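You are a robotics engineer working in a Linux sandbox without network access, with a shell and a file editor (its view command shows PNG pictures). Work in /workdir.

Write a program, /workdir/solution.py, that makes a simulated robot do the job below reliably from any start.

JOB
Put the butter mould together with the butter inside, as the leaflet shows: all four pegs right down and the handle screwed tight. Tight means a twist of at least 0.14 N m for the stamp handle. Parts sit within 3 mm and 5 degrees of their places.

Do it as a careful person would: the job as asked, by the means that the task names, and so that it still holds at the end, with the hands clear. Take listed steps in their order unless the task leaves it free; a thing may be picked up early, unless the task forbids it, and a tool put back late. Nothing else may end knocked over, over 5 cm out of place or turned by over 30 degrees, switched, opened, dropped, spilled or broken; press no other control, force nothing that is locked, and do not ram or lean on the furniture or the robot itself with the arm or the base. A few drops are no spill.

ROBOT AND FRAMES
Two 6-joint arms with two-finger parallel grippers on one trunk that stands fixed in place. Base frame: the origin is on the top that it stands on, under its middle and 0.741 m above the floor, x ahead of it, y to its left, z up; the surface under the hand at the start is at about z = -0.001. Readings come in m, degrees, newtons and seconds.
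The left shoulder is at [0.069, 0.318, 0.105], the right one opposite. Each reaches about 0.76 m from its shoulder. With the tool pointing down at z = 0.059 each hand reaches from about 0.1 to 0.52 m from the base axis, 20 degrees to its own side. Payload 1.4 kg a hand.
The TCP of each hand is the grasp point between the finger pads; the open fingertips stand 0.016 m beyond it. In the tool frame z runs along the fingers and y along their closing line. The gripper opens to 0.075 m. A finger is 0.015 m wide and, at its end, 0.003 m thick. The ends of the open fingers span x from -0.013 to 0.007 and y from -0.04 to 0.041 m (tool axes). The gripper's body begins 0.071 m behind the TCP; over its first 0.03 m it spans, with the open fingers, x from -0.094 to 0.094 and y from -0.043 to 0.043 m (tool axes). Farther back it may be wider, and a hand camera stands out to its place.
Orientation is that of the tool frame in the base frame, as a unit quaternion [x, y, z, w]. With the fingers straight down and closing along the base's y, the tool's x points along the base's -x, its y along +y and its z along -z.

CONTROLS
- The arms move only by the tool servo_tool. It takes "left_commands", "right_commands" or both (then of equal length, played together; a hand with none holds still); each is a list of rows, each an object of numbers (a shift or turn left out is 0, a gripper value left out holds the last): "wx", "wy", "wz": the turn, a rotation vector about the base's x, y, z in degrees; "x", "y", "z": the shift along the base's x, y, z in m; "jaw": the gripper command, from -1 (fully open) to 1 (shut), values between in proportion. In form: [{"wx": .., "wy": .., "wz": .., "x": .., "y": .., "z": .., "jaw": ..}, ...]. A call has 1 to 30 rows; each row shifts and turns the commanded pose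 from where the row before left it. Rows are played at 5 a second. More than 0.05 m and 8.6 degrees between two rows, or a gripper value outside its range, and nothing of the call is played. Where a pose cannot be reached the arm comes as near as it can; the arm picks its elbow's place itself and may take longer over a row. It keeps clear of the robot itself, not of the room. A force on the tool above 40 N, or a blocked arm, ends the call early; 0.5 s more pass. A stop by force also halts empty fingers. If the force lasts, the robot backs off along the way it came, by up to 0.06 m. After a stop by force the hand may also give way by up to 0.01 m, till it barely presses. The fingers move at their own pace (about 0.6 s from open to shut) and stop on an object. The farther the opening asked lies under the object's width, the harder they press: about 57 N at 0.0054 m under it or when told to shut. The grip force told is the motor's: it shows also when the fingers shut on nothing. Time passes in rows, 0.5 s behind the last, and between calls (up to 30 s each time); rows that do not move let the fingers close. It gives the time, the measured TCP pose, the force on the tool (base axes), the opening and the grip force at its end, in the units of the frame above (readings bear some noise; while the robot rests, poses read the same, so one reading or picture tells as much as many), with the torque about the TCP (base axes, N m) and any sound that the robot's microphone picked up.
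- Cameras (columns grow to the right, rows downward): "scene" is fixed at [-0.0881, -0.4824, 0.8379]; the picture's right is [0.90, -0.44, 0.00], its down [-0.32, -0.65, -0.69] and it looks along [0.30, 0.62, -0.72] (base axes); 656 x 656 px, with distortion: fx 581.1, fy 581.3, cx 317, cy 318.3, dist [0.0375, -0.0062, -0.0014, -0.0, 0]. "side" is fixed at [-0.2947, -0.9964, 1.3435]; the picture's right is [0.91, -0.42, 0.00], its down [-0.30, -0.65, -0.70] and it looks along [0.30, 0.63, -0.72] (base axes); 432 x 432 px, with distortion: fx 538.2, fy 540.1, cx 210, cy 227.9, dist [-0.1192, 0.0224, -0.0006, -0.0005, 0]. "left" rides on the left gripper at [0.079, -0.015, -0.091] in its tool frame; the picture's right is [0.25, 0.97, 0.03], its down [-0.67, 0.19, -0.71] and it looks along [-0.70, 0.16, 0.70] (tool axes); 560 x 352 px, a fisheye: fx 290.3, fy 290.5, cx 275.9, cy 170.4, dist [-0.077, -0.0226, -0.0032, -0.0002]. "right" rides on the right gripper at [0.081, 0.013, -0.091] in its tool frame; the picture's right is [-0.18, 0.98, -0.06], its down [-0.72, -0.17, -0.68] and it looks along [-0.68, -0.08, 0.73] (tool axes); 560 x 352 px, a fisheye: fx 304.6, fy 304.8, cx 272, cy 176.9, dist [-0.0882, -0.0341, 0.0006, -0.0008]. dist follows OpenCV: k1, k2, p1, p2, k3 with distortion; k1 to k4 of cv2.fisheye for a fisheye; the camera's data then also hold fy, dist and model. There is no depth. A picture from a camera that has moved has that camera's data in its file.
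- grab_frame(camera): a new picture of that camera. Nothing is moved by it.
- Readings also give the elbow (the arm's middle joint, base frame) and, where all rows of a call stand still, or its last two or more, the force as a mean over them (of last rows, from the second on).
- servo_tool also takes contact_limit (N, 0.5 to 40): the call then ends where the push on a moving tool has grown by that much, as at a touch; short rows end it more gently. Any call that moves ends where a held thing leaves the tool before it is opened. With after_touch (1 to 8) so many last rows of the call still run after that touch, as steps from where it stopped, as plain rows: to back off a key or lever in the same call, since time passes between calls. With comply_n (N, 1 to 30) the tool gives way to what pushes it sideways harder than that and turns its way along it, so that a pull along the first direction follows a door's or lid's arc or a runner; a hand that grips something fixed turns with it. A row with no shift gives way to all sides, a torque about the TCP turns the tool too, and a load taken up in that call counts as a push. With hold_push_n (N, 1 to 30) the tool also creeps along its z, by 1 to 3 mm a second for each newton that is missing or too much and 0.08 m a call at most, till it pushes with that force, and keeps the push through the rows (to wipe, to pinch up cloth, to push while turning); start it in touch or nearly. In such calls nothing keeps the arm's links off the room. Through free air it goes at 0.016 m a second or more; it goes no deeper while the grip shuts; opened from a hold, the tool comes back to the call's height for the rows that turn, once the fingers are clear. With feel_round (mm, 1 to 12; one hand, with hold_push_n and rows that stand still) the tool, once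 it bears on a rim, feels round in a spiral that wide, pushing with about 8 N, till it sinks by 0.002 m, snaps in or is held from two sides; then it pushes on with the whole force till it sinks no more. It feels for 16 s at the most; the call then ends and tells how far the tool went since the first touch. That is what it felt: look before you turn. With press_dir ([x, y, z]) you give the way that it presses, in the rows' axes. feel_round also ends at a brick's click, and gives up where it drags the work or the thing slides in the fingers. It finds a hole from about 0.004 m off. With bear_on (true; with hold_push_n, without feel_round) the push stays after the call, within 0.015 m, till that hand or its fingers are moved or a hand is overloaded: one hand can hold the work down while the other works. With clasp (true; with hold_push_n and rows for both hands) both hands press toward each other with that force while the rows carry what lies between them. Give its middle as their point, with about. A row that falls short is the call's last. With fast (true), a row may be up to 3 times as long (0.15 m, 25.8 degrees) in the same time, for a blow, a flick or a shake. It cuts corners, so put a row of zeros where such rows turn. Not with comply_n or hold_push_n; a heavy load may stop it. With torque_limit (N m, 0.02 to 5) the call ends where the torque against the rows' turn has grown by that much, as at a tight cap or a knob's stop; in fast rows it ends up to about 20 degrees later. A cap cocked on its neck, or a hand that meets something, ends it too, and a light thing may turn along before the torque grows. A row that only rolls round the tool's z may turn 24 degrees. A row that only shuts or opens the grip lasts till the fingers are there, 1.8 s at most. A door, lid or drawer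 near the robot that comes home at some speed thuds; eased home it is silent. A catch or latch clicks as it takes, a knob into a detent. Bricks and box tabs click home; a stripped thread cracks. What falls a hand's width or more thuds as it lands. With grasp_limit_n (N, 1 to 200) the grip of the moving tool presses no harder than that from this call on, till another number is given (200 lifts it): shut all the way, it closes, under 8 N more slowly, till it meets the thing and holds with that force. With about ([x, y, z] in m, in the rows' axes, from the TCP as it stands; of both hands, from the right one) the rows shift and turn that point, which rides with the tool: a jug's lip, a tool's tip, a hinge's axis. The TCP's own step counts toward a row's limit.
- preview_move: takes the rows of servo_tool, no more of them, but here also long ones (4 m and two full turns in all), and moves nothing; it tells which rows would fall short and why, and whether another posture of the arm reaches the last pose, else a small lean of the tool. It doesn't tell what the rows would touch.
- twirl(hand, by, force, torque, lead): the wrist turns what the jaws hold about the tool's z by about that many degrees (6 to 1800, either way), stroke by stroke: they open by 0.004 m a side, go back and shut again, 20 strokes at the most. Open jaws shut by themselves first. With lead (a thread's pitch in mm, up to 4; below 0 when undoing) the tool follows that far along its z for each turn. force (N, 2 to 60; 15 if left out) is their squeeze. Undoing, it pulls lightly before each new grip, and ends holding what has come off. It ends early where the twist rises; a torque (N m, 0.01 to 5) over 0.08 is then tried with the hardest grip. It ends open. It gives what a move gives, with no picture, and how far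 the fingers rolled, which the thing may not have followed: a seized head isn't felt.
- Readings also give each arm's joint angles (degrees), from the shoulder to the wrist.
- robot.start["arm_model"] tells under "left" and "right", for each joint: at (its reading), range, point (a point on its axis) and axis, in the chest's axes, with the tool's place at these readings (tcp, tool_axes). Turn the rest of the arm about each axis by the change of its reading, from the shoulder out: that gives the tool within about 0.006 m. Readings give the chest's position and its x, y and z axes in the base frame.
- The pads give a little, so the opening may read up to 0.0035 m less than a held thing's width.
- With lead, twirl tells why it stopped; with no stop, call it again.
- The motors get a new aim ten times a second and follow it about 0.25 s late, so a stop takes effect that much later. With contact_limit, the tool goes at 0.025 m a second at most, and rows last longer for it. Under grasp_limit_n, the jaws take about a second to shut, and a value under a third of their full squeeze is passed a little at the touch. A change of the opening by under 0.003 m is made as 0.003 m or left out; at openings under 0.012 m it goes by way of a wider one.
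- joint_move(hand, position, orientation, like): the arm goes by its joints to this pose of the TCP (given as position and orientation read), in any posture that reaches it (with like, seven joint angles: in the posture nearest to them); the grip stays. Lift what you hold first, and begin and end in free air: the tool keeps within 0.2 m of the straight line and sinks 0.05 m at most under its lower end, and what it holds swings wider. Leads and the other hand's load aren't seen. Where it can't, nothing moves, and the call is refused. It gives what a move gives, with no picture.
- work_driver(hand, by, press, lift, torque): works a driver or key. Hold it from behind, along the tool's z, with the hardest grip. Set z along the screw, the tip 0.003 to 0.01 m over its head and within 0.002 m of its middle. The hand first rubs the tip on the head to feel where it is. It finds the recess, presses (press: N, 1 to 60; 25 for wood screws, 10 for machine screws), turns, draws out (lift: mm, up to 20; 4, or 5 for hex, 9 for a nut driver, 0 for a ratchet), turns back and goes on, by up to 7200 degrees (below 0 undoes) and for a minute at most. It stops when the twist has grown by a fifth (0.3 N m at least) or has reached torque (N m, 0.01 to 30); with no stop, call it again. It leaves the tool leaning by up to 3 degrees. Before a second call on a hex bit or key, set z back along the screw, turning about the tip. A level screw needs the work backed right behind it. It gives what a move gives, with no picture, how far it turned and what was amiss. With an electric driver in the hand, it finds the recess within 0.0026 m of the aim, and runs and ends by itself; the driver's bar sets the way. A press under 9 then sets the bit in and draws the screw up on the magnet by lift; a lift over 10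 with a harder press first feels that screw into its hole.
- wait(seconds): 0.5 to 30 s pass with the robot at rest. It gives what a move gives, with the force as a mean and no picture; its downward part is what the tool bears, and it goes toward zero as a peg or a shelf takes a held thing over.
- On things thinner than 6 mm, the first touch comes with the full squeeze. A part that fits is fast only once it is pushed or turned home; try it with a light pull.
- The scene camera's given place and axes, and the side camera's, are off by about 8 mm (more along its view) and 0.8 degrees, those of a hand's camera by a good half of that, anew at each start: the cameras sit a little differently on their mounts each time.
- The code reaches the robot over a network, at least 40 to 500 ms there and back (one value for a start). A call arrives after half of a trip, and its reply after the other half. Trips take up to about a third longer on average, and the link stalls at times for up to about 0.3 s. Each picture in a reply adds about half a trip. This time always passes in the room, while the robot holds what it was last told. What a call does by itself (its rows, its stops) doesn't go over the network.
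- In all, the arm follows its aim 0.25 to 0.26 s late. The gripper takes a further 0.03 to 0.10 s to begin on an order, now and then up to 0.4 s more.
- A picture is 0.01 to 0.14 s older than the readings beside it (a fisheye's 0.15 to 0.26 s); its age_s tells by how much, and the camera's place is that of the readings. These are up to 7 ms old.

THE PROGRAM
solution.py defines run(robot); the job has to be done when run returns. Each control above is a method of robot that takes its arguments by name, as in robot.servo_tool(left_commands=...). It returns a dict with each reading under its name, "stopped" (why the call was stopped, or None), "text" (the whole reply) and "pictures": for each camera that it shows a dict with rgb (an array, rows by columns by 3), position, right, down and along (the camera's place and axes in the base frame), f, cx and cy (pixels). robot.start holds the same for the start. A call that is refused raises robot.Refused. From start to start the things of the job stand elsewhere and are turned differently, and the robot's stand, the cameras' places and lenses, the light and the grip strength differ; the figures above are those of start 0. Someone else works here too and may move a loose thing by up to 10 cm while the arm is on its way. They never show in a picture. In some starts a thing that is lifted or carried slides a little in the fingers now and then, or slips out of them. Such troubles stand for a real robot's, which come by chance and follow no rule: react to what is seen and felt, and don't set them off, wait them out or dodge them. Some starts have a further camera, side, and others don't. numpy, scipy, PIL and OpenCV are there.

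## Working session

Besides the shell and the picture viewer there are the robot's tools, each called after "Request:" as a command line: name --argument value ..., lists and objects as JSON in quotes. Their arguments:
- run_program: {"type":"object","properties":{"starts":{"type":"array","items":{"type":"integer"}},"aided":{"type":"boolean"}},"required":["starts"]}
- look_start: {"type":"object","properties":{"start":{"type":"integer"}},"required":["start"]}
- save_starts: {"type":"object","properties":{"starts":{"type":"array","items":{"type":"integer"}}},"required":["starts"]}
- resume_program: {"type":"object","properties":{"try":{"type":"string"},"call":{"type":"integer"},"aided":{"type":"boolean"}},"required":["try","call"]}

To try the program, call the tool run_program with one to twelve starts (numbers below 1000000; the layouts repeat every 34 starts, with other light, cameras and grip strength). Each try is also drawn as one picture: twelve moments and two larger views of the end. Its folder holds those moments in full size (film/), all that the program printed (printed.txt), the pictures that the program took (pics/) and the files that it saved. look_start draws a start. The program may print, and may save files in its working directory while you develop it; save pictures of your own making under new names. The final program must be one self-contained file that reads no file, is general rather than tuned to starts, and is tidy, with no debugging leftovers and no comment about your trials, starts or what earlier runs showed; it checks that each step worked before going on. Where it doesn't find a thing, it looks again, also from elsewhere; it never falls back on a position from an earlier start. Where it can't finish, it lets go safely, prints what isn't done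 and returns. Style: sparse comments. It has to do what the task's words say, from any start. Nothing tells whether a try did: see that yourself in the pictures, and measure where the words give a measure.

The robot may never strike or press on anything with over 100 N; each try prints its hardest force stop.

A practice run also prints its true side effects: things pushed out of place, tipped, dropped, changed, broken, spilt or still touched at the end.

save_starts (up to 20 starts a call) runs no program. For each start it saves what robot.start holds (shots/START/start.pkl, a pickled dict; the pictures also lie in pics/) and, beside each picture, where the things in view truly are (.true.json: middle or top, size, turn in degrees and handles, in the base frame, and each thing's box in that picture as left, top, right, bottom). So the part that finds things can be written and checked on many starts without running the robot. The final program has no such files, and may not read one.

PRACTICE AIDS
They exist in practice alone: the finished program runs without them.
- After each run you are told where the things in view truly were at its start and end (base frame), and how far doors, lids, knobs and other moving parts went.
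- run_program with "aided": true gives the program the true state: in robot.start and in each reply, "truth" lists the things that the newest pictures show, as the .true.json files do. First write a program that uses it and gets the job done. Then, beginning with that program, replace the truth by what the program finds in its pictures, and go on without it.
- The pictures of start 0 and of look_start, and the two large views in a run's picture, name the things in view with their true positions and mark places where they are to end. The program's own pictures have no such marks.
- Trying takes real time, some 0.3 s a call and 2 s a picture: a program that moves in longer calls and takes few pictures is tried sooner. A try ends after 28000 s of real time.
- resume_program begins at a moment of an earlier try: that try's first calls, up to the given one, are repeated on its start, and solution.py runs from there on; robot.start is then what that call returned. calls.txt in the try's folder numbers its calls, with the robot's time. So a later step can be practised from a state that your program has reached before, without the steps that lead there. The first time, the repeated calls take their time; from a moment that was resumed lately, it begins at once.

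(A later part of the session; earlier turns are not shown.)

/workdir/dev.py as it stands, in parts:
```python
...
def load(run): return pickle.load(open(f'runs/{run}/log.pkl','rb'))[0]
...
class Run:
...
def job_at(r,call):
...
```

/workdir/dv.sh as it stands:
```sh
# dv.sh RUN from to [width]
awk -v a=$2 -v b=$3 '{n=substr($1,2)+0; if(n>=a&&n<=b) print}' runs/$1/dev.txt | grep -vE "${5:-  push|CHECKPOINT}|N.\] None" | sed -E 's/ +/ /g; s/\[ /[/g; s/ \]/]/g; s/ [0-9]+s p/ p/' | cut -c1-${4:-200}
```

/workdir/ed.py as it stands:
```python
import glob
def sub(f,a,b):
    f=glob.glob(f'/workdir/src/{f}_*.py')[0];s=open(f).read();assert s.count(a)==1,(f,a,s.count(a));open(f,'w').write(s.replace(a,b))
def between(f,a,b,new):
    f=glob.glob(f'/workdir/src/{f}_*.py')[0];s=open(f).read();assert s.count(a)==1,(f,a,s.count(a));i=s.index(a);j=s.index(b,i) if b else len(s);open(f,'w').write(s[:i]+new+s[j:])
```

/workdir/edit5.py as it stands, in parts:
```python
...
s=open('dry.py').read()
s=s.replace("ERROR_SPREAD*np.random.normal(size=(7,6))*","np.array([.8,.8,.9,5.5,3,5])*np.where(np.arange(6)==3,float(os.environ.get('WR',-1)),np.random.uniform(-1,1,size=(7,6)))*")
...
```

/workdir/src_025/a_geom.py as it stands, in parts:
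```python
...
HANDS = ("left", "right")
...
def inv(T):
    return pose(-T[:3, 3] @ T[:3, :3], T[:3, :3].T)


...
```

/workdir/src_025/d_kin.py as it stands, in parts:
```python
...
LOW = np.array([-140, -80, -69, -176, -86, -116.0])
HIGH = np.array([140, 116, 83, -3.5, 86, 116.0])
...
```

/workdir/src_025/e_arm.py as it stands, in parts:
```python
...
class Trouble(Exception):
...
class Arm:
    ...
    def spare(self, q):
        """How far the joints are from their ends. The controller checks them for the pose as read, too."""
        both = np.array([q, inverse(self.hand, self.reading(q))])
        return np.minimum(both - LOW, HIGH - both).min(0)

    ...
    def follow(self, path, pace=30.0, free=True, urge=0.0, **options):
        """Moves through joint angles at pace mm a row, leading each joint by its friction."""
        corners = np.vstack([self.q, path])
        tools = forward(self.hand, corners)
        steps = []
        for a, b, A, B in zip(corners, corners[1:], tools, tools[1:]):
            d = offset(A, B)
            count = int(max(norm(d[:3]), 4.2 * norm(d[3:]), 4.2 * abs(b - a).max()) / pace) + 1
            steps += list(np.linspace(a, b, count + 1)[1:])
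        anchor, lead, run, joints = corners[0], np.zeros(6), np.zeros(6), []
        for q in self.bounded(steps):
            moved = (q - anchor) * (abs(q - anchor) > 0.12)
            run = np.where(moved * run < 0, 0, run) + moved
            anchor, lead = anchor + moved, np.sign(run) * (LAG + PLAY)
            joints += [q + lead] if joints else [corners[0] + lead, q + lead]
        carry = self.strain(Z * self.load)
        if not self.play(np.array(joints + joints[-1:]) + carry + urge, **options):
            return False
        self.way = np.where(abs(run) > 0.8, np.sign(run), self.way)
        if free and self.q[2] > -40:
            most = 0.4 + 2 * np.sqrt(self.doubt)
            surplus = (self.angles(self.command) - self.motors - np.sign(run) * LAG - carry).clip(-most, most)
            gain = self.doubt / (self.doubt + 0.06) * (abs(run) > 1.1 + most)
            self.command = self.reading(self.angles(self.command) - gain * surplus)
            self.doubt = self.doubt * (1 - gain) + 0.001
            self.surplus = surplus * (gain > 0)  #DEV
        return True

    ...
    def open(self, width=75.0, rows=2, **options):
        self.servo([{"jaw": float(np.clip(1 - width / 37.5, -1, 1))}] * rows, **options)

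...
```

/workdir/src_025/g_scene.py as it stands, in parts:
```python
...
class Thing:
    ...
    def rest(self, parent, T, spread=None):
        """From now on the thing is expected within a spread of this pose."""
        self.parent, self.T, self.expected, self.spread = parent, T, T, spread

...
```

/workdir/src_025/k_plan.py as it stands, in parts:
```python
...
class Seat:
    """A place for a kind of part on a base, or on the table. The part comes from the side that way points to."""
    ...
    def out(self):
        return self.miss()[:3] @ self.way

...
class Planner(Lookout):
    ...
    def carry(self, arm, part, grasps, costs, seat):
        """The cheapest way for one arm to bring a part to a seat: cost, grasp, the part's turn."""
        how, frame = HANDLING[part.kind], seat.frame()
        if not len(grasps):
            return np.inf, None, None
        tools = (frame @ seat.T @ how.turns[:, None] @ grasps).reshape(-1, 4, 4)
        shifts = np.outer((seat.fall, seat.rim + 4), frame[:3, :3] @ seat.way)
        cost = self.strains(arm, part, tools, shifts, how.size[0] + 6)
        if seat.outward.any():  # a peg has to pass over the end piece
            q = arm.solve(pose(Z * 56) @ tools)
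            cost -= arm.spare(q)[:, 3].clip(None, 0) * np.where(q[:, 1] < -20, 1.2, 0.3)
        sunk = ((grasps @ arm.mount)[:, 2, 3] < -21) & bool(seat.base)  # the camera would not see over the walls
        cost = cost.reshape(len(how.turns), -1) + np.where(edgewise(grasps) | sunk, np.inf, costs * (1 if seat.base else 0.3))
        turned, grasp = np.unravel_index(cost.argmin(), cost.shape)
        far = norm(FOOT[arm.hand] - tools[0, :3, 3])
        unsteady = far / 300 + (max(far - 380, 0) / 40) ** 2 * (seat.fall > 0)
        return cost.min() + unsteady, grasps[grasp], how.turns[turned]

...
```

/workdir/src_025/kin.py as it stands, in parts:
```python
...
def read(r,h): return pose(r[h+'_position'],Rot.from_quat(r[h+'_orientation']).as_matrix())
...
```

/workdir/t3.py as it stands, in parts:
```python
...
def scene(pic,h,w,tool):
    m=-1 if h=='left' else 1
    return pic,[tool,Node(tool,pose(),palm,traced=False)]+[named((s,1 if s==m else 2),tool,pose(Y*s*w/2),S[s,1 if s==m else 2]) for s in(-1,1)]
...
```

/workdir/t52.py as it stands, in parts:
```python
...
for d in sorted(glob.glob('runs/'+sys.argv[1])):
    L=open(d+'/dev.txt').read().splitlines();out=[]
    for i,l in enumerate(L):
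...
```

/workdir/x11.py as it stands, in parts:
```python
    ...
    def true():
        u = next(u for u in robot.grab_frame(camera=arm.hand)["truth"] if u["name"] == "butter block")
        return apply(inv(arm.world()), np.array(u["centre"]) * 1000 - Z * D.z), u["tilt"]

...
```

Request:
run_program --starts '[208,223,232,235]'

```text
start 208: the program ran to its end; ended at 1464 s after 642 calls; force stops 0; side effects: none; picture: runs/026_start208/film.png
truly, at the start (base frame, m): mould board middle [0.318, 0.205, 0.011], turned -104.0 degrees; long side middle [0.35, 0.529, 0.038], turned 92.0 degrees; long side middle [0.402, 0.531, 0.038], turned 92.0 degrees; end piece middle [0.246, 0.526, 0.038], turned 92.0 degrees; end piece middle [0.298, 0.528, 0.038], turned 92.0 degrees; peg middle [0.138, -0.027, 0.036], turned -3.0 degrees; peg middle [0.151, -0.071, 0.036], turned -104.0 degrees; peg middle [0.163, -0.115, 0.036], turned -45.0 degrees; peg middle [0.176, -0.159, 0.036], turned 68.0 degrees; butter block middle [0.473, -0.003, 0.022], turned -97.0 degrees; butter stamp middle [0.464, 0.174, 0.012], turned 82.0 degrees; stamp handle middle [0.559, 0.189, 0.012], turned -103.0 degrees; butter tile middle [0.428, -0.119, 0.0], turned -82.0 degrees; slotted holder middle [0.324, 0.529, 0.007], turned -88.0 degrees; peg holder middle [0.157, -0.093, 0.014], turned -74.0 degrees; leaflet middle [0.735, 0.146, 0.129], turned -92.0 degrees
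truly, at the end (base frame, m): mould board middle [0.318, 0.205, 0.011], turned -104.0 degrees; long side middle [0.353, 0.196, 0.048], turned -104.0 degrees; long side middle [0.282, 0.214, 0.048], turned -104.0 degrees; end piece middle [0.302, 0.145, 0.048], turned -14.0 degrees; end piece middle [0.333, 0.266, 0.048], turned -14.0 degrees; peg middle [0.334, 0.123, 0.064], turned -121.0 degrees; peg middle [0.371, 0.27, 0.064], turned -48.0 degrees; peg middle [0.264, 0.141, 0.064], turned 15.0 degrees; peg middle [0.301, 0.288, 0.064], turned -89.0 degrees; butter block middle [0.318, 0.205, 0.048], turned 77.0 degrees; butter stamp middle [0.317, 0.206, 0.086], turned 76.0 degrees; stamp handle middle [0.317, 0.206, 0.112], turned -148.0 degrees; slotted holder middle [0.326, 0.529, 0.007], turned -88.0 degrees; apple cider bottle middle [0.271, -0.823, 0.071], turned -95.0 degrees
The mould is together and the handle is tight.

start 223: the program ran to its end; ended at 1304 s after 589 calls; force stops 0; side effects: none; picture: runs/026_start223/film.png
truly, at the start (base frame, m): mould board middle [0.279, 0.264, 0.013], turned 86.0 degrees; long side middle [0.301, 0.595, 0.04], turned 96.0 degrees; long side middle [0.352, 0.601, 0.04], turned 96.0 degrees; end piece middle [0.197, 0.583, 0.04], turned 96.0 degrees; end piece middle [0.249, 0.589, 0.04], turned 96.0 degrees; peg middle [0.275, 0.041, 0.038], turned -126.0 degrees; peg middle [0.278, -0.005, 0.038], turned -9.0 degrees; peg middle [0.281, -0.05, 0.038], turned -152.0 degrees; peg middle [0.284, -0.096, 0.038], turned -123.0 degrees; butter block middle [0.053, 0.111, 0.02], turned 148.0 degrees; butter stamp middle [0.492, 0.541, 0.014], turned -171.0 degrees; stamp handle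 middle [0.541, 0.292, 0.014], turned -61.0 degrees; butter tile middle [0.416, 0.041, 0.002], turned -83.0 degrees; leaflet middle [0.694, 0.229, 0.131], turned -91.0 degrees; peg holder middle [0.28, -0.027, 0.016], turned -86.0 degrees; slotted holder middle [0.275, 0.592, 0.009], turned -84.0 degrees
truly, at the end (base frame, m): mould board middle [0.279, 0.264, 0.013], turned 86.0 degrees; long side middle [0.242, 0.266, 0.05], turned -94.0 degrees; long side middle [0.316, 0.261, 0.05], turned -94.0 degrees; end piece middle [0.274, 0.202, 0.05], turned -4.0 degrees; end piece middle [0.283, 0.325, 0.05], turned -4.0 degrees; peg middle [0.31, 0.186, 0.066], turned -15.0 degrees; peg middle [0.237, 0.191, 0.066], turned 72.0 degrees; peg middle [0.248, 0.342, 0.066], turned -102.0 degrees; peg middle [0.321, 0.337, 0.066], turned -166.0 degrees; butter block middle [0.28, 0.264, 0.05], turned 87.0 degrees; butter stamp middle [0.279, 0.262, 0.088], turned -97.0 degrees; stamp handle middle [0.279, 0.262, 0.114], turned -142.0 degrees; slotted holder middle [0.275, 0.592, 0.009], turned -84.0 degrees; peg holder middle [0.28, -0.029, 0.016], turned -86.0 degrees
The mould is together and the handle is tight.

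start 232: the program ran to its end; ended at 1442 s after 692 calls; force stops 0; side effects: none; picture: runs/026_start232/film.png
truly, at the start (base frame, m): mould board middle [0.292, 0.214, 0.006], turned -96.0 degrees; long side middle [0.298, 0.459, 0.033], turned 106.0 degrees; long side middle [0.348, 0.473, 0.033], turned 106.0 degrees; end piece middle [0.198, 0.43, 0.033], turned 106.0 degrees; end piece middle [0.248, 0.445, 0.033], turned 106.0 degrees; peg middle [0.189, 0.009, 0.031], turned -15.0 degrees; peg middle [0.2, -0.036, 0.031], turned -83.0 degrees; peg middle [0.211, -0.08, 0.031], turned -99.0 degrees; peg middle [0.222, -0.125, 0.031], turned 126.0 degrees; butter block middle [0.426, -0.109, 0.013], turned 67.0 degrees; butter stamp middle [0.447, 0.12, 0.007], turned 86.0 degrees; stamp handle middle [0.427, 0.393, 0.007], turned -20.0 degrees; slotted holder middle [0.273, 0.452, 0.002], turned -74.0 degrees; butter tile middle [0.331, -0.073, -0.005], turned -96.0 degrees; peg holder middle [0.206, -0.058, 0.009], turned -76.0 degrees
truly, at the end (base frame, m): mould board middle [0.292, 0.214, 0.006], turned -96.0 degrees; long side middle [0.256, 0.22, 0.043], turned 84.0 degrees; long side middle [0.329, 0.212, 0.043], turned 84.0 degrees; end piece middle [0.299, 0.277, 0.043], turned -6.0 degrees; end piece middle [0.286, 0.153, 0.043], turned 174.0 degrees; peg middle [0.265, 0.295, 0.059], turned 67.0 degrees; peg middle [0.336, 0.288, 0.059], turned -22.0 degrees; peg middle [0.248, 0.144, 0.059], turned -21.0 degrees; peg middle [0.32, 0.136, 0.059], turned 161.0 degrees; butter block middle [0.292, 0.214, 0.043], turned -94.0 degrees; butter stamp middle [0.291, 0.215, 0.081], turned 85.0 degrees; stamp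 handle middle [0.291, 0.215, 0.107], turned -141.0 degrees; slotted holder middle [0.273, 0.452, 0.002], turned -74.0 degrees; butter tile middle [0.331, -0.073, -0.005], turned -96.0 degrees; peg holder middle [0.207, -0.062, 0.009], turned -76.0 degrees
The mould is together and the handle is tight.

start 235: the program ran to its end; ended at 1423 s after 650 calls; force stops 0; side effects: none; picture: runs/026_start235/film.png
truly, at the start (base frame, m): mould board middle [0.226, -0.17, 0.006], turned -69.0 degrees; long side middle [0.343, 0.157, 0.033], turned 116.0 degrees; long side middle [0.39, 0.18, 0.033], turned 116.0 degrees; end piece middle [0.25, 0.111, 0.033], turned 116.0 degrees; end piece middle [0.297, 0.134, 0.033], turned 116.0 degrees; peg middle [0.215, -0.373, 0.031], turned -45.0 degrees; peg middle [0.201, -0.417, 0.031], turned -23.0 degrees; peg middle [0.187, -0.46, 0.031], turned -164.0 degrees; peg middle [0.172, -0.504, 0.031], turned 0.0 degrees; butter block middle [0.465, -0.267, 0.013], turned -59.0 degrees; butter stamp middle [0.479, -0.448, 0.015], turned -133.0 degrees; stamp handle middle [0.455, -0.098, 0.007], turned 52.0 degrees; butter tile middle [0.452, -0.434, -0.005], turned -11.0 degrees; slotted holder middle [0.32, 0.145, 0.002], turned -64.0 degrees; peg holder middle [0.194, -0.439, 0.009], turned -108.0 degrees; lid middle [0.695, 0.279, 0.117], turned -87.0 degrees
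truly, at the end (base frame, m): mould board middle [0.226, -0.17, 0.006], turned -69.0 degrees; long side middle [0.193, -0.183, 0.043], turned 110.0 degrees; long side middle [0.261, -0.157, 0.043], turned 110.0 degrees; end piece middle [0.249, -0.228, 0.043], turned 20.0 degrees; end piece middle [0.206, -0.112, 0.043], turned -159.0 degrees; peg middle [0.166, -0.112, 0.059], turned 25.0 degrees; peg middle [0.234, -0.086, 0.059], turned 44.0 degrees; peg middle [0.219, -0.254, 0.059], turned 56.0 degrees; peg middle [0.286, -0.229, 0.059], turned -115.0 degrees; butter block middle [0.226, -0.169, 0.043], turned 109.0 degrees; butter stamp middle [0.226, -0.171, 0.081], turned 110.0 degrees; stamp handle middle [0.226, -0.171, 0.107], turned -84.0 degrees; peg holder middle [0.194, -0.439, 0.009], turned -108.0 degrees; butter tile middle [0.452, -0.434, -0.005], turned -11.0 degrees
The mould is together and the handle is tight.
```

```bash
cd /workdir && cp solution.py final_026.py && ls runs/026_start208 && head -c 600 runs/026_start208/printed.txt && tail -3 runs/026_start208/calls.txt | cut -c1-200; sh dv.sh 025_start2 0 9999 220 | grep -nE "DROP|MEET|PLAN|SAYS|TROUBLE|LOST|NOWAY" | head -40
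```

```text
calls.txt
film
film.png
pics
printed.txt
solution.py
The mould is together and the handle is tight.
640 1458.2 s servo_tool
641 1462.5 s servo_tool
642 1464.1 s servo_tool
38:[102 p33 m166] PLAN long side left tilt -0 cost 0.7 direct
44:[110 p35 m168] DROP long side [253.3 462.8 71.5]
45:[111 p35 m168] LOST long side
54:[134 p43 m360] PLAN long side left tilt -180 cost 130.8 direct
60:[142 p45 m362] MEET [-63.5 -48.8 45.9 -50.9 0.9 -89.2] [8.1 10. 32.] [-26. -0. 14.6]
70:[171 p50 m385] SAYS servo_tool ['the right forearm leant on something, up to 39 N', 'hardest press of base, trunk or arm so far: 38 N', 'stopped in row 22 (right hand): the arm was blocked; the commanded pose is now the 
72:[173 p51 m386] SAYS servo_tool ['the right forearm leant on something, up to 12 N', 'hardest press of base, trunk or arm so far: 38 N', 'stopped in row 6 (right hand): the arm was blocked; the commanded pose is now the m
74:[174 p52 m387] LOST board
78:[187 p55 m394] SAYS servo_tool ['the right forearm leant on something, up to 13 N', 'hardest press of base, trunk or arm so far: 38 N', 'stopped in row 24 (right hand): the force on the tool passed its limit at 46 N (the
80:[188 p56 m395] LOST board
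84:[198 p59 m402] SAYS servo_tool ['the right forearm leant on something, up to 44 N', 'hardest press of base, trunk or arm so far: 43 N', 'stopped in row 21 (right hand): the arm was blocked; the commanded pose is now the 
86:[200 p60 m403] SAYS servo_tool ['the right forearm leant on something, up to 27 N', 'hardest press of base, trunk or arm so far: 43 N', 'stopped in row 3 (right hand): the arm was blocked; the commanded pose is now the m
89:[202 p61 m404] SAYS servo_tool ['the right forearm leant on something, up to 25 N', 'hardest press of base, trunk or arm so far: 43 N', 'stopped in row 3 (right hand): the arm was blocked; the commanded pose is now the m
93:[206 p62 m405] SAYS servo_tool ['the right forearm leant on something, up to 22 N', 'hardest press of base, trunk or arm so far: 43 N', 'stopped in row 30 (right hand): the arm was blocked (forearm on something outside);
94:[207 p62 m405] SAYS servo_tool ['the right forearm leant on something, up to 40 N', 'hardest press of base, trunk or arm so far: 43 N', 'stopped in row 8 (right hand): the arm was blocked (forearm on something outside); 
96:[208 p63 m406] LOST board
100:[218 p66 m413] SAYS servo_tool ['the right forearm leant on something, up to 36 N', 'hardest press of base, trunk or arm so far: 43 N', 'stopped in row 16 (right hand): the arm was blocked (forearm on something outside);
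102:[219 p67 m414] LOST board
108:[233 p72 m423] SAYS servo_tool ['the right forearm leant on something, up to 39 N', 'hardest press of base, trunk or arm so far: 43 N', 'stopped in row 24 (right hand): the arm was blocked (forearm on something outside);
110:[234 p73 m424] LOST board
115:[246 p77 m432] SAYS servo_tool ['the right forearm leant on something, up to 37 N', 'hardest press of base, trunk or arm so far: 43 N', 'stopped in row 30 (right hand): the arm was blocked (forearm on something outside);
117:[247 p78 m433] LOST board
122:[261 p82 m441] SAYS servo_tool ['hardest press of base, trunk or arm so far: 43 N', 'stopped in row 7 (right hand): the force on the tool passed its limit at 41 N (the readings are from after the stop); the commanded pos
124:[262 p83 m442] LOST board
129:[278 p87 m450] SAYS servo_tool ['hardest press of base, trunk or arm so far: 43 N', 'stopped in row 6 (right hand): the force on the tool passed its limit at 40 N (the readings are from after the stop); the commanded pos
131:[279 p88 m451] LOST board
137:[296 p93 m460] SAYS servo_tool ['hardest press of base, trunk or arm so far: 43 N', 'stopped in row 6 (right hand): the force on the tool passed its limit at 40 N (the readings are from after the stop); the commanded pos
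142:[303 p95 m462] LOST board
148:[319 p100 m473] SAYS servo_tool ['hardest press of base, trunk or arm so far: 43 N', 'stopped in row 5 (right hand): the force on the tool passed its limit at 40 N (the readings are from after the stop); the commanded po
151:[323 p101 m474] SAYS servo_tool ['the right forearm leant on something, up to 22 N', 'hardest press of base, trunk or arm so far: 43 N', 'stopped in row 7 (right hand): the arm was blocked (forearm on something outside);
153:[325 p101 m474] SAYS servo_tool ['the right forearm leant on something, up to 24 N', 'hardest press of base, trunk or arm so far: 43 N', 'stopped in row 30 (right hand): the arm was blocked (forearm on something outside)
156:[345 p102 m475] SAYS servo_tool ['right hand out of reach, approached as far as the arm can: row 4 (row 4: the arm is stretched; short by 0.007 m and 3.0 degrees)', 'hardest press of base, trunk or arm so far: 43 N', 'st
159:[347 p103 m476] SAYS servo_tool ['the right forearm leant on something, up to 22 N', 'hardest press of base, trunk or arm so far: 43 N', 'stopped in row 16 (right hand): the arm was blocked (forearm on something outside)
161:[348 p103 m476] SAYS servo_tool ['the right forearm leant on something, up to 15 N', 'hardest press of base, trunk or arm so far: 43 N', 'stopped in row 30 (right hand): the arm was blocked (forearm on something outside)
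164:[352 p104 m477] SAYS servo_tool ['the right forearm leant on something, up to 29 N', 'hardest press of base, trunk or arm so far: 43 N', 'stopped in row 30 (right hand): the arm was blocked (forearm on something outside)
178:[413 p109 m518] LOST board
```

```bash
cd /workdir && sh dv.sh 025_start2 134 176 260; cat mv.py; python3 mv.py 025_start2 158 174
```

```text
[134 p43 m360] find long side True 0.31+0.92 [279.9 272.3 27.3] left err [0.1 1.7 2.7]
[134 p43 m360] PLAN long side left tilt -180 cost 130.8 direct
[136 p44 m361] look 0.87 slack [0.1 -0.3 -0.7 0. 0. -0.] | long side 0.87/147 [-1.1 2.8 0.5 -0.5 0.7 -1.8]
[136 p44 m361] part 0.87/147 err [0.6 1. -0.4]
[138 p45 m362] look 0.88 slack [0. -0.1 0. 0. 0. -0.] | long side 0.88/157 [-0. -0.1 0.1 -0. 0.1 -0.1]
[138 p45 m362] part 0.88/157 err [0.6 1.1 -0.4]
[141 p45 m362] gripped 63.3 56.0 [1.1 0.7 -0.5 0.2 0.1 0.3]
[142 p45 m362] MEET [-63.5 -48.8 45.9 -50.9 0.9 -89.2] [8.1 10. 32.] [-26. -0. 14.6]
[146 p46 m363] look 0.00 slack [0. 0. 0. 0. 0. 0.] | long side 0.89/154 [0.7 -1. -0.1 -0.6 -0.6 0.2]
[148 p47 m364] look 0.75 slack [-0.2 -0.3 -0. -0.1 -0. 0.1] | long side 0.75/112 [-3.8 0. -0.5 0.6 -0.2 -0.2]
[148 p47 m364] part 0.75/112 err [-3.6 0.8 -2.2]
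[150 p48 m365] look 0.69 slack [-0.9 -0.1 0.1 -0.2 -0.2 0.1] | long side 0.69/122 [2.4 0.9 0.6 0. 0.5 0.]
[150 p48 m365] part 0.69/122 err [-0.8 1.1 -2.3]
[158 p48 m365] gripped 13.4 55.9 [0.1 0.2 -1. -0.1 -0.8 -0.2]
[165 p49 m366] look 0.87 slack [0.6 -1.9 13.8 1.7 -0.8 -0.2] | board 0.87/280 [1. -2.1 -0. 0. -0. 0.1] | long side 0.35/75 [3.3 -1.2 -2.3 -0.1 0.4 0.9]
[165 p49 m384] slide? long side 0.35 -> 0.89 [0.5 0.9 -5.8 0.4 -4.9 -0.2] TAKEN
[167 p50 m385] look 0.90 slack [-0. -2. 15. 1.9 -1.1 -0.1] | board 0.90/322 [0.4 0.1 -0. 0. -0. 0.] | long side 0.94/139 [1.3 0.7 0.3 0.4 -5.2 -0.7]
[171 p50 m385] SAYS servo_tool ['the right forearm leant on something, up to 39 N', 'hardest press of base, trunk or arm so far: 38 N', 'stopped in row 22 (right hand): the arm was blocked; the commanded pose is now the measured one'] stopped in row 22 (right 
[172 p51 m386] look 0.71 slack [-0.5 2.1 0.4 0. -0.1 -0.1] | board 0.71/174 [-1. 0.4 0. -0. -0. -0.4] | long side 0.83/141 [0.3 -0.3 0.9 -0.4 -1.1 -0.1]
[173 p51 m386] SAYS servo_tool ['the right forearm leant on something, up to 12 N', 'hardest press of base, trunk or arm so far: 38 N', 'stopped in row 6 (right hand): the arm was blocked; the commanded pose is now the measured one'] stopped in row 6 (right ha
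[174 p52 m387] look 0.47 slack [-0.1 -0.2 1. -0.4 0.9 -0.5] | board 0.47/161 [-0.3 -1. 0. -0. 0. 1.6] | long side 0.84/141 [0. 0. -0.6 0. 0.6 0.1]
[174 p52 m387] LOST board
[176 p53 m390] find board True 0.50+0.88 [274.3 204.7 18.1] right err [0.7 1.3 -3.1]
"mv.py RUN from to: moves"
from dev import *
np.set_printoptions(precision=1)
r=Run(sys.argv[1])
for m in r.moves:
    if int(sys.argv[2])<=m[2]<=int(sys.argv[3]):
        goal=m[4][-1] if m[0]=='follow' else m[3]+m[4]
        print(m[0][:3],m[1][0],m[2],'ask',goal-m[3],'got',m[5]-m[3],'cmd-q',m[6]-m[5], goal.round() if m[0]=='follow' else '')
fol l 160 ask [-1.4 -5.6 -6.  11.8  1.1  0.9] got [-0.9 -6.2 -5.7 11.   0.6  0.5] cmd-q [-1.1 -0.5 -1.2  1.4  1.3  1.1] [-66. -54.  40. -37.   2. -88.]
fol l 162 ask [130.1  40.2 -53.9  30.   -1.5  88.4] got [130.2  40.9 -54.   30.4  -2.2  88.5] cmd-q [ 0.5  0.4 -0.9 -1.1 -0.1  0.6] [ 65. -14. -14.  -8.   0.   0.]
ste l 163 ask [0. 0. 0. 0. 0. 0.] got [ 0.  -0.1  0.2 -0.2  0.   0.1] cmd-q [ 0.2  0.2 -0.2  0.2 -0.1 -0.1] 
fol r 164 ask [ 14.1  49.9 -48.5  62.  -40.  -77.5] got [ 14.3  39.7 -42.4  22.2 -35.5 -75.8] cmd-q [ 0.4  8.9  6.6 -8.9 -4.9 -2.6] [  64.   76.  -77.   42.  -10. -114.]
fol r 166 ask [-1.2 11.8 -6.1 38.7 -0.8 -2.3] got [-0.6 -1.3  3.1 -2.1  2.  -0.8] cmd-q [-1.1 11.2  4.5 -7.3 -3.4 -2.2] [  63.   77.  -77.   41.   -6. -115.]
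fol r 171 ask [-1.7 14.6 -9.3 37.2  1.8 -3.6] got [  -3.4  -14.1   91.2 -173.     4.8    1.3] cmd-q [-0.2  0.1 -0.  -0.   0.1  0. ] [  62.   79.  -77.   38.   -1. -117.]
ste r 173 ask [ -3.4  15.6 -13.8   0.   12.3  15.1] got [ -3.8   7.9 -15.    0.5  13.    9.7] cmd-q [-0.2  0.1 -0.   0.   0.1  0. ] 
```

```bash
cd /workdir && for d in src_015 src_016 src_018 src_019 src_022; do echo == $d; grep -n -A16 "def deliver" $d/m_job.py | head -20; done 2>/dev/null | cut -c1-170 | head -70; ls runs | sed 's/_.*//' | uniq -c | tr '\n' ' '; du -sh runs
```

```text
== src_015
== src_016
== src_018
232:    def deliver(self, arm, seat):
233-        """Takes the held part to where it is bound, or to a place on the table if its grasp does not allow that."""
234-        def turned(place):
235-            return place and self.carry(arm, part, inv(part.T)[None], np.zeros(1), place)[2]
236-
237-        part = arm.held
238-        for T in (part.T, inv(arm.grasp)):
239-            if turned(seat.via) is None:
240-                part.rest(arm, T, part.spread if T is part.T else IN_HAND / 100)
241-                seat.via = self.stopover(part, {arm: (inv(T)[None], np.zeros(1))}, seat)[3]
242-        if not seat.via:
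243-            raise Trouble(f"the {part.kind} cannot be put anywhere")
244-        part.rest(arm, part.T @ inv(turned(seat.via)), part.spread)
245-        self.put(arm, seat.via)
246-
247-    def fill(self, seat):
248-        """Takes the next step toward filling a seat. Tells whether it is filled."""
== src_019
260:    def deliver(self, arm, seat):
261-        """Takes the held part to where it is bound, or to a place on the table if its grasp does not allow that."""
262-        def turned(place):
263-            return place and self.carry(arm, part, inv(part.T)[None], np.zeros(1), place)[2]
264-
265-        part = arm.held
266-        for T in (part.T, inv(arm.grasp)):
267-            if turned(seat.via) is None:
268-                part.rest(arm, T, part.spread if T is part.T else IN_HAND / 100)
269-                seat.via = self.stopover(part, {arm: (inv(T)[None], np.zeros(1))}, seat)[3]
270-        if not seat.via:
271-            raise Trouble(f"the {part.kind} cannot be put anywhere")
272-        part.rest(arm, part.T @ inv(turned(seat.via)), part.spread)
273-        self.put(arm, seat.via)
274-
275-    def fill(self, seat):
276-        """Takes the next step toward filling a seat. Tells whether it is filled."""
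== src_022
264:    def deliver(self, arm, seat):
265-        """Takes the held part to where it is bound, or to a place on the table if its grasp does not allow that."""
266-        def turned(place):
267-            return place and self.carry(arm, part, inv(part.T)[None], np.zeros(1), place)[2]
268-
269-        part = arm.held
270-        for T in (part.T, inv(arm.grasp)):
271-            if turned(seat.via) is None:
272-                part.rest(arm, T, part.spread if T is part.T else IN_HAND / 100)
273-                seat.via = self.stopover(part, {arm: (inv(T)[None], np.zeros(1))}, seat)[3]
274-        if not seat.via:
275-            raise Trouble(f"the {part.kind} cannot be put anywhere")
276-        part.rest(arm, part.T @ inv(turned(seat.via)), part.spread)
277-        self.put(arm, seat.via)
278-
279-    def fill(self, seat):
280-        """Takes the next step toward filling a seat. Tells whether it is filled."""
      1 003       1 004       1 005       1 006       6 007       2 008       3 010       2 011       1 012       1 013       6 014      12 015      12 016       2 017      12 018      12 019       6 020       4 021      12 022       3 023       8 024       8 025       4 026 6.1G	runs
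```

```bash
cd /workdir && for d in src_018 src_019 src_022; do echo == $d; grep -n -A18 "def carry" $d/k_plan.py | grep -E "return"; done; df -h . | tail -1; cat > t53.py <<'E'
"how often is the held part's grasp judged unusable for its seat?"
from dev import *
for d in sorted(glob.glob('runs/'+sys.argv[1])):
    r=Run(d[5:]);lines=open(d+'/dev.txt').read().splitlines();out=[]
    for c in sorted(r.states):
        S=r.states[c]
        if not any(t[2] in HANDS for t in S['things']): continue
        job=job_at(r,c);job.walls=S['walls'];arm=next(a for a in job.arms if a.held);part=arm.held
        # the seat: where the part is at the next checkpoint without hold
        i=job.things.index(part)
        nx=next((r.states[k]['things'][i] for k in sorted(r.states) if k>c and r.states[k]['things'][i][2] not in HANDS),None)
        if nx is None or nx[2]==-1: continue
        T=nx[3]['expected'];way=Z if part.kind!='end piece' else X*np.sign(T[0,3])
        seat=Seat(part.kind,job.things[nx[2]],T,way,part)
        cost=job.carry(arm,part,inv(part.T)[None],np.zeros(1),seat)[0];c2=job.carry(arm,part,arm.grasp[None],np.zeros(1),seat)[0]
        if not np.isfinite(cost): out.append('%d %s nominal %.1f'%(c,part.kind,c2))
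    print(d,out)
E
python3 t53.py '022*'
```

```text
== src_018
151-            return np.inf, None, None
159-        return cost.min() + unsteady, grasps[grasp], how.turns[turned]
165-        return cost if cost < ASKEW else np.inf, grasp, arm
== src_019
182-            return np.inf, None, None
193-        return cost.min() + unsteady, grasps[grasp], how.turns[turned]
== src_022
187-            return np.inf, None, None
199-        return cost.min() + unsteady, grasps[grasp], how.turns[turned]
/dev/vda        252G  7.8G   74G  10% /
runs/022_start0 []
runs/022_start14 []
runs/022_start17 []
runs/022_start19 []
runs/022_start21 []
runs/022_start25 []
runs/022_start27 []
runs/022_start28 ['154 long side nominal inf']
runs/022_start31 []
runs/022_start32 []
runs/022_start4 []
runs/022_start7 []
```

```bash
cd /workdir && cat > t54.py <<'E'
from dev import *
for d in sorted(glob.glob('runs/02[245]*')):
    r=Run(d[5:]);w=[]
    for m in r.moves:
        if m[0]=='follow':
            q=m[4];s=np.minimum(q-LOW,HIGH-q).min(0);jump=abs(np.diff(np.vstack([m[3],q]),axis=0)).max() if len(q)>5 else 0
            w.append((s.min(),s.argmin(),m[2],jump))
    w=np.array(w);print(d[5:],w[w[:,0].argsort()[:2],:3].round().tolist(),'jump',w[w[:,3].argmax(),2:].round())
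E
python3 t54.py
```

```text
022_start0 [[0.0, 3.0, 137.0], [0.0, 3.0, 344.0]] jump [493.   6.]
022_start14 [[-1.0, 3.0, 172.0], [-0.0, 3.0, 681.0]] jump [593.   6.]
022_start17 [[0.0, 3.0, 507.0], [0.0, 3.0, 672.0]] jump [112.  18.]
022_start19 [[0.0, 3.0, 279.0], [0.0, 3.0, 353.0]] jump [312.   2.]
022_start21 [[-1.0, 3.0, 300.0], [0.0, 3.0, 635.0]] jump [605.   6.]
022_start25 [[-0.0, 3.0, 478.0], [0.0, 3.0, 465.0]] jump [490.   6.]
022_start27 [[-0.0, 3.0, 635.0], [0.0, 3.0, 500.0]] jump [565.   6.]
022_start28 [[-2.0, 2.0, 70.0], [1.0, 3.0, 50.0]] jump [165.   2.]
022_start31 [[-1.0, 3.0, 881.0], [-0.0, 3.0, 261.0]] jump [156.  12.]
022_start32 [[-0.0, 3.0, 630.0], [-0.0, 3.0, 603.0]] jump [585.   6.]
022_start4 [[-7.0, 2.0, 70.0], [1.0, 3.0, 46.0]] jump [99.  1.]
022_start7 [[0.0, 3.0, 72.0], [0.0, 3.0, 296.0]] jump [383.  15.]
024_start1 [[0.0, 3.0, 327.0], [0.0, 3.0, 360.0]] jump [235.  11.]
024_start12 [[-3.0, 2.0, 270.0], [0.0, 3.0, 197.0]] jump [285.  10.]
024_start19 [[1.0, 3.0, 69.0], [1.0, 3.0, 99.0]] jump [104.   1.]
024_start28 [[-35.0, 3.0, 443.0], [-35.0, 3.0, 444.0]] jump [421.  44.]
024_start31 [[0.0, 3.0, 533.0], [1.0, 3.0, 290.0]] jump [172.   9.]
024_start4 [[0.0, 3.0, 216.0], [0.0, 3.0, 256.0]] jump [189.   3.]
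024_start5 [[0.0, 3.0, 50.0], [0.0, 3.0, 375.0]] jump [250.  10.]
024_start9 [[-0.0, 3.0, 316.0], [0.0, 3.0, 851.0]] jump [755.   6.]
025_start10 [[-0.0, 3.0, 86.0], [-0.0, 3.0, 643.0]] jump [165.   3.]
025_start11 [[0.0, 3.0, 95.0], [1.0, 3.0, 87.0]] jump [614.   6.]
025_start13 [[-7.0, 2.0, 67.0], [0.0, 3.0, 373.0]] jump [148.  10.]
025_start15 [[0.0, 3.0, 216.0], [0.0, 3.0, 132.0]] jump [624.  10.]
025_start2 [[-157.0, 3.0, 352.0], [-148.0, 3.0, 344.0]] jump [218. 355.]
025_start3 [[1.0, 3.0, 176.0], [1.0, 3.0, 251.0]] jump [415.   9.]
025_start6 [[1.0, 3.0, 33.0], [1.0, 3.0, 47.0]] jump [103.   1.]
025_start8 [[-1.0, 3.0, 546.0], [0.0, 3.0, 250.0]] jump [728.   2.]
```

```bash
cd /workdir && python3 - <<'E'
from ed import *
sub('k','''        turned, grasp = np.unravel_index(cost.argmin(), cost.shape)
''','''        if not np.isfinite(cost.min()):
            return np.inf, None, None
        turned, grasp = np.unravel_index(cost.argmin(), cost.shape)
''')
sub('e','''        corners = np.vstack([self.q, path])
''','''        if self.spare(np.array(path)).min() < -12:
            raise Trouble("the arm does not reach there")
        corners = np.vstack([self.q, path])
''')
E
cat t52.py look.py; python3 - <<'E'
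import json,glob
t=json.load(open(glob.glob('/workdir/shots/0/pics/*scene.true.json')[0]));print(str(t)[:900])
E
grep -lE "LOST (long side|end piece|peg|handle|stamp|butter)" runs/0{14,15,16,17,18,19,20,21,22}*/dev.txt | while read f; do echo $f $(grep -E "LOST (long side|end piece|peg$|handle|stamp|butter)" $f | head -2 | sed -E 's/ [0-9]+s//'); done
```

```text
import re,glob,sys
for d in sorted(glob.glob('runs/'+sys.argv[1])):
    L=open(d+'/dev.txt').read().splitlines();out=[]
    for i,l in enumerate(L):
        m=re.search(r'^\[(\d+) .*LOST (.*)',l)
        if m and ('DROP' in ''.join(L[i-3:i]) or 'gripped' in ''.join(L[i-3:i])):
            n=0
            for k in L[i+1:]:
                if ' find ' in k: n+=1;last=k
                if 'PLAN' in k or 'TROUBLE' in k or 'RESULT' in k and 'True' in k: break
            out.append('%s@%s n=%d %s'%(m[2],m[1],n,re.sub(r' +',' ',last.split(m[2])[-1]) if n else 'seat'))
    print(d[5:],*out[:5],sep='\n   ')
"""look.py cols RUN:call:name ... crops round a loose part, from the first pictures after a call"""
from dev import *
import re
ims=[]
for a in sys.argv[2:]:
    run,call,name,n=(a.split(':')+['2'])[:4];r=Run(run)
    p0=[int(p) for c,p in re.findall(r'\[(\d+) \d+s p(\d+)',open(r.dir+'/dev.txt').read()) if int(c)<=int(call)][-1]
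    name=name.replace('_',' ')
    old=[np.array(u['centre']) for d in r.pics[max(p0-12,0):p0+1] for u in d['truth'] if u['name']==name]
    got=0
    for p in range(p0+1,min(p0+12,len(r.pics))):
        new=[u for u in r.pics[p]['truth'] if u['name']==name and min(norm(np.array(u['centre'])-o) for o in old)>.006]
        if not new: continue
        M=[m for m in r.matches if m['pic']==p]
        if not M: continue
        b=[u for d in r.pics for u in d['truth'] if u['name']=='mould board'][0]
        pic=r.pic(p);c=np.array(new[0]['centre'])*1000-Z*b['foot_top_z'][0]*1000
        uv,ok=pic.project(apply(inv(M[0]['tool']@M[0]['mount']),c))
        if not ok: continue
        im=cv2.resize(cv2.getRectSubPix(pic.rgb,(160,130),tuple(uv.tolist())),(400,325),interpolation=cv2.INTER_CUBIC)
        cv2.putText(im,f"{run[4:]} p{p} t{new[0]['tilt']} z{c[2]:.0f}",(3,14),0,.5,(255,255,0));ims.append(im);got+=1
        if got==int(n): break
    if not got: print(a,'no new place')
mont(ims,int(sys.argv[1]),'/workdir/pics/m.png',flip=False)
{'time_s': 0.0, 'things': [{'name': 'mould board', 'centre': [0.268, 0.194, 0.014], 'size': [0.26, 0.15, 0.03], 'yaw': -89.0, 'tilt': 0, 'foot_top_z': [-0.001, 0.029], 'box': [260, 264, 392, 385]}, {'name': 'long side', 'centre': [0.319, 0.52, 0.041], 'size': [0.178, 0.014, 0.064], 'yaw': 111.0, 'tilt': 0, 'foot_top_z': [0.009, 0.073], 'box': [250, 184, 309, 230]}, {'name': 'long side', 'centre': [0.367, 0.538, 0.041], 'size': [0.178, 0.014, 0.064], 'yaw': 111.0, 'tilt': 0, 'foot_top_z': [0.009, 0.073], 'box': [265, 175, 324, 219]}, {'name': 'end piece', 'centre': [0.221, 0.483, 0.041], 'size': [0.124, 0.012, 0.064], 'yaw': 111.0, 'tilt': 0, 'foot_top_z': [0.009, 0.073], 'box': [221, 203, 266, 253]}, {'name': 'end piece', 'centre': [0.27, 0.501,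 0.041], 'size': [0.124, 0.012, 0.064], 'yaw': 111.0, 'tilt': 0, 'foot_top_z': [0.009, 0.073], 'box': [240, 193, 284, 242]}, {'name': 'peg', 'cen
runs/014_start2/dev.txt [207 p57 m188] LOST end piece
runs/014_start27/dev.txt [393 p100 m249] LOST butter [410 p104 m263] LOST butter
runs/014_start5/dev.txt [99 p39 m196] LOST long side
runs/014_start9/dev.txt [943 p188 m335] LOST handle
runs/015_start0/dev.txt [419 p98 m257] LOST stamp
runs/015_start13/dev.txt [806 p154 m293] LOST end piece
runs/015_start4/dev.txt
runs/015_start5/dev.txt [98 p33 m176] LOST long side
runs/016_start16/dev.txt [955 p165 m377] LOST handle
runs/016_start17/dev.txt [674 p147 m279] LOST end piece
runs/016_start22/dev.txt [128 p40 m181] LOST long side
runs/016_start26/dev.txt
runs/016_start30/dev.txt [376 p91 m252] LOST butter [396 p95 m266] LOST butter
runs/018_start30/dev.txt [383 p95 m254] LOST butter
runs/018_start33/dev.txt [575 p123 m302] LOST handle [594 p127 m328] LOST handle
runs/019_start0/dev.txt [382 p95 m306] LOST butter
runs/019_start1/dev.txt [523 p121 m349] LOST handle [542 p125 m375] LOST handle
runs/019_start17/dev.txt [616 p158 m397] LOST handle
runs/019_start4/dev.txt [523 p132 m618] LOST butter
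runs/019_start7/dev.txt [413 p99 m292] LOST butter [442 p103 m306] LOST butter
runs/019_start8/dev.txt [346 p91 m269] LOST peg
runs/022_start28/dev.txt [126 p42 m185] LOST long side [139 p46 m235] LOST long side
runs/022_start31/dev.txt [432 p102 m363] LOST butter [459 p106 m389] LOST butter
runs/022_start4/dev.txt [105 p35 m175] LOST long side
```

```bash
cd /workdir && python3 t52.py '02[45]*' | cut -c1-110
```

```text
024_start1
   long side@137 n=3  True 0.72+0.96 [548.5 177.3 7.6] left err [-0.5 -1.3 -0.6]
   peg@325 n=2  True 0.50+0.88 [316.4 174.2 28.6] left err [-2.4 -0.2 -1.6]
   peg@391 n=6  True 0.64+0.78 [190.1 128. 6.6] left err [0.9 5. 0.4]
024_start12
   long side@144 n=2  True 0.69+0.90 [554.7 420.3 39.4] left err [-1.7 0.7 2.6]
   end piece@195 n=2  True 0.49+0.88 [475. 299.5 6.8] left err [ 1. -0.5 -0.8]
   peg@372 n=35  False 0.00+0.00 [137.7 120.3 105.1] None err [-31.7 19.7 -65.1]
024_start19
   end piece@167 n=2  True 0.63+0.80 [218.1 585.3 40.1] left err [ 0.9 -3.3 -2.1]
   rack@356 n=2  True 0.70+0.72 [280.4 596.6 11.3] left err [-0.4 -3.6 -0.3]
   rack@370 n=2  True 0.64+0.65 [281.3 595.7 11.3] left err [-1.3 -2.7 -0.3]
   rack@384 n=2  True 0.71+0.64 [282.9 593.9 11.3] left err [-2.9 -0.9 -0.3]
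   rack@398 n=2  True 0.67+0.75 [279.8 595.4 11.3] left err [ 0.2 -2.4 -0.3]
024_start28
   long side@142 n=2  True 0.88+0.94 [379.6 480.6 20.7] left err [ 1.4 -0.6 0.3]
   end piece@211 n=2  True 0.96+0.83 [326.5 71.5 22.7] left err [-2.5 2.5 0.3]
   end piece@334 n=2  True 0.77+0.95 [307.5 385.7 21.3] left err [ 0.5 1.3 -0.3]
   board@371 n=2  True 0.69+0.78 [283. 303.8 18.2] right err [ 2. 0.2 -3.2]
024_start31
   end piece@230 n=2  True 0.96+0.83 [235.7 47.1 18.2] left err [ 0.3 -1.1 -0.2]
   peg@307 n=35  False 0.21+0.60 [ 259.7 -295.9 138.2] None err [-44.7 -77.1 -98.2]
   peg@531 n=35  False 0.44+0.49 [237.2 -81.8 69.1] None err [-27.2 -0.2 -18.1]
024_start4
   long side@105 n=2  True 0.60+0.94 [309.7 482.4 47.8] left err [ 5.3 -0.4 3.2]
   long side@155 n=2  True 0.56+0.96 [448.2 388.1 7.8] left err [ 0.8 -1.1 -0.8]
   peg@331 n=35  False 0.00+0.00 [ 238.6 -105. 113.7] None err [-29.6 -45. -83.7]
024_start5
   long side@228 n=2  True 0.81+0.95 [460.8 76.3 21.4] left err [ 4.2 -0.3 -0.4]
   peg@412 n=2  True 0.41+0.82 [ 112.3 -483.3 5.9] right err [2.7 8.3 1.1]
024_start9
   long side@136 n=2  True 0.90+0.95 [294.5 283.7 55.3] left err [ 0.5 0.3 -1.3]
   end piece@183 n=2  True 0.78+0.90 [216.4 414.5 25. ] left err [ 1.6 -2.5 2. ]
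   end piece@263 n=2  True 0.65+0.87 [232.3 150.5 52.6] left err [ 2.7 2.5 -0.6]
   peg@391 n=37  False 0.00+0.00 [ 278.6 -174.9 6.8] None err [1.4 3.9 0.2]
025_start10
   long side@108 n=2  True 0.82+0.92 [242.5 66.4 22.6] left err [ 1.5 2.6 -0.6]
   butter@423 n=2  True 0.88+0.90 [ 539.4 -146.1 29.1] right err [-0.4 1.1 -0.1]
   stamp@478 n=2  True 0.94+0.96 [456.5 21.2 14.9] left err [-2.5 -1.2 1.1]
   stamp@514 n=2  True 0.91+0.94 [417.9 -93.5 14.7] right err [1.1 1.5 1.3]
   handle@560 n=2  True 0.75+0.74 [ 178.3 -194.1 23.8] right err [2.7 2.1 1.2]
025_start11
   long side@113 n=2  True 0.55+0.87 [294.6 37.2 23.7] left err [ 2.4 -0.2 -0.7]
   butter@467 n=2  True 0.80+0.95 [ 305.7 -183.4 25.1] right err [ 2.3 1.4 -3.1]
   stamp@527 n=0 seat
   handle@564 n=3  True 0.78+0.88 [270.6 284.2 15.5] left err [ 0.4 -1.2 -0.5]
025_start13
   long side@107 n=2  True 0.75+0.93 [474.5 423. 32.7] left err [ 1.5 -0. 0.3]
   butter@446 n=3  True 0.48+0.89 [398.9 165.1 40.3] left err [ 2.1 1.9 -9.3]
   stamp@500 n=2  True 0.97+0.85 [406.2 93.8 16.1] left err [-0.2 3.2 -0.1]
   handle@540 n=35  False 0.00+0.00 [307.6 188.4 325.2] None err [ 85.4 81.6 -289.2]
025_start15
   long side@104 n=2  True 0.77+0.86 [511.9 270.7 10.6] left err [ 0.1 -1.7 11.4]
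   butter@497 n=2  True 0.93+0.95 [413.2 -62.1 24.9] right err [ 2.8 -1.9 -2.9]
   stamp@577 n=2  True 0.89+0.90 [275.7 -86. 22.4] right err [ 2.3 -2. 1.6]
   handle@625 n=2  True 0.87+0.92 [546.5 72. 14.5] left err [3.5 3. 0.5]
025_start2
   long side@111 n=8  True 0.31+0.92 [279.9 272.3 27.3] left err [0.1 1.7 2.7]
025_start3
   long side@106 n=2  True 0.82+0.85 [294.7 312.8 32.8] left err [ 0.3 -2.8 -0.8]
   butter@416 n=2  True 0.86+0.76 [430.1 48.4 15.1] left err [-6.1 -0.4 15.9]
   butter@441 n=2  True 0.86+0.77 [430.6 50.6 15.7] left err [-6.6 -2.6 15.3]
   butter@463 n=2  True 0.82+0.76 [430.4 50.1 9.9] left err [-5.4 -2.1 21.1]
   butter@484 n=2  True 0.84+0.78 [430.4 54.7 7.8] left err [-4.4 -6.7 23.2]
025_start6
   long side@111 n=2  True 0.70+0.94 [389.5 369.3 36.9] left err [-1.5 0.7 0.1]
025_start8
   long side@109 n=2  True 0.49+0.90 [335.5 461.5 40.2] left err [-1.5 -0.5 1.8]
   butter@387 n=2  True 1.01+0.96 [273.7 -82. 24.6] right err [ 0.3 2. -2.6]
   stamp@436 n=12  True 0.63+0.77 [475.8 203.4 28.2] left err [ -0.8 -1.4 -12.2]
   stamp@480 n=2  True 0.82+0.92 [482. 201.9 31.8] left err [ -0. 2.1 -15.8]
   stamp@494 n=2  True 0.81+0.85 [478.7 201.3 33.1] left err [ 0.3 3.7 -17.1]
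```

```bash
cd /workdir && python3 look.py 4 024_start19:167:end_piece 025_start6:111:long_side 025_start8:436:butter_stamp 025_start13:540:stamp_handle; sh dv.sh 024_start19 167 260 170 | grep -vE "look" | head -30
```

```text
[167 p49 m188] LOST end piece
[170 p50 m212] find end piece True 0.56+0.85 [220.4 584.1 40.3] left err [-1.4 -2.1 -2.3]
[172 p51 m236] find end piece True 0.63+0.80 [218.1 585.3 40.1] left err [0.9 -3.3 -2.1]
[172 p51 m236] TROUBLE no hand can take the end piece
[172 p51 m236] TROUBLE no hand can take the end piece
[172 p51 m236] TROUBLE no hand can take the end piece
[172 p51 m236] PLAN end piece left tilt -180 cost 131.1 direct
[174 p52 m237] part 0.79/135 err [1.1 -3.7 -1.7]
[176 p53 m238] part 0.90/148 err [1. -4. -1.8]
[185 p53 m238] LOST end piece
[187 p54 m262] find end piece True 0.74+0.76 [221.1 589.2 24.9] left err [-1.1 -7.2 13.1]
[189 p55 m286] find end piece True 0.55+0.91 [273.2 594.5 49.7] left err [-18.2 -4.5 -6.7]
[191 p56 m310] find end piece True 0.70+0.87 [219.3 583.7 34.1] left err [0.7 -1.7 3.9]
[193 p57 m334] find end piece True 0.79+0.87 [218.3 584.6 29.7] left err [1.7 -2.6 8.3]
[195 p58 m358] find end piece True 0.65+0.88 [218.9 583.8 34.7] left err [1.1 -1.8 3.3]
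[195 p58 m358] PLAN end piece left tilt -180 cost 131.5 direct
[197 p59 m359] part 0.84/137 err [1.3 -4. -0.4]
[199 p60 m360] part 0.89/143 err [1.3 -4.1 -0.6]
[208 p60 m360] LOST end piece
[210 p61 m384] find end piece True 0.77+0.80 [220.2 584.9 31.1] left err [0.8 -1.9 6.9]
[212 p62 m408] find end piece True 0.77+0.84 [219. 585.2 31.8] left err [2. -2.2 6.2]
[212 p62 m408] PLAN end piece left tilt -180 cost 131.0 direct
[214 p63 m409] part 0.83/130 err [1.6 -3.7 0.]
[216 p64 m410] part 0.90/141 err [1.4 -3.4 -0.1]
[225 p64 m410] LOST end piece
[227 p65 m434] find end piece True 0.83+0.80 [220.8 585.9 33.4] left err [1.2 -2.9 4.6]
[229 p66 m458] find end piece True 0.57+0.83 [221. 585.7 40.7] left err [1. -2.7 -2.7]
[229 p66 m458] PLAN end piece left tilt -180 cost 131.4 direct
[231 p67 m459] part 0.83/126 err [1.3 -3. -1.9]
[233 p68 m460] part 0.88/148 err [1.2 -3.2 -1.9]
```

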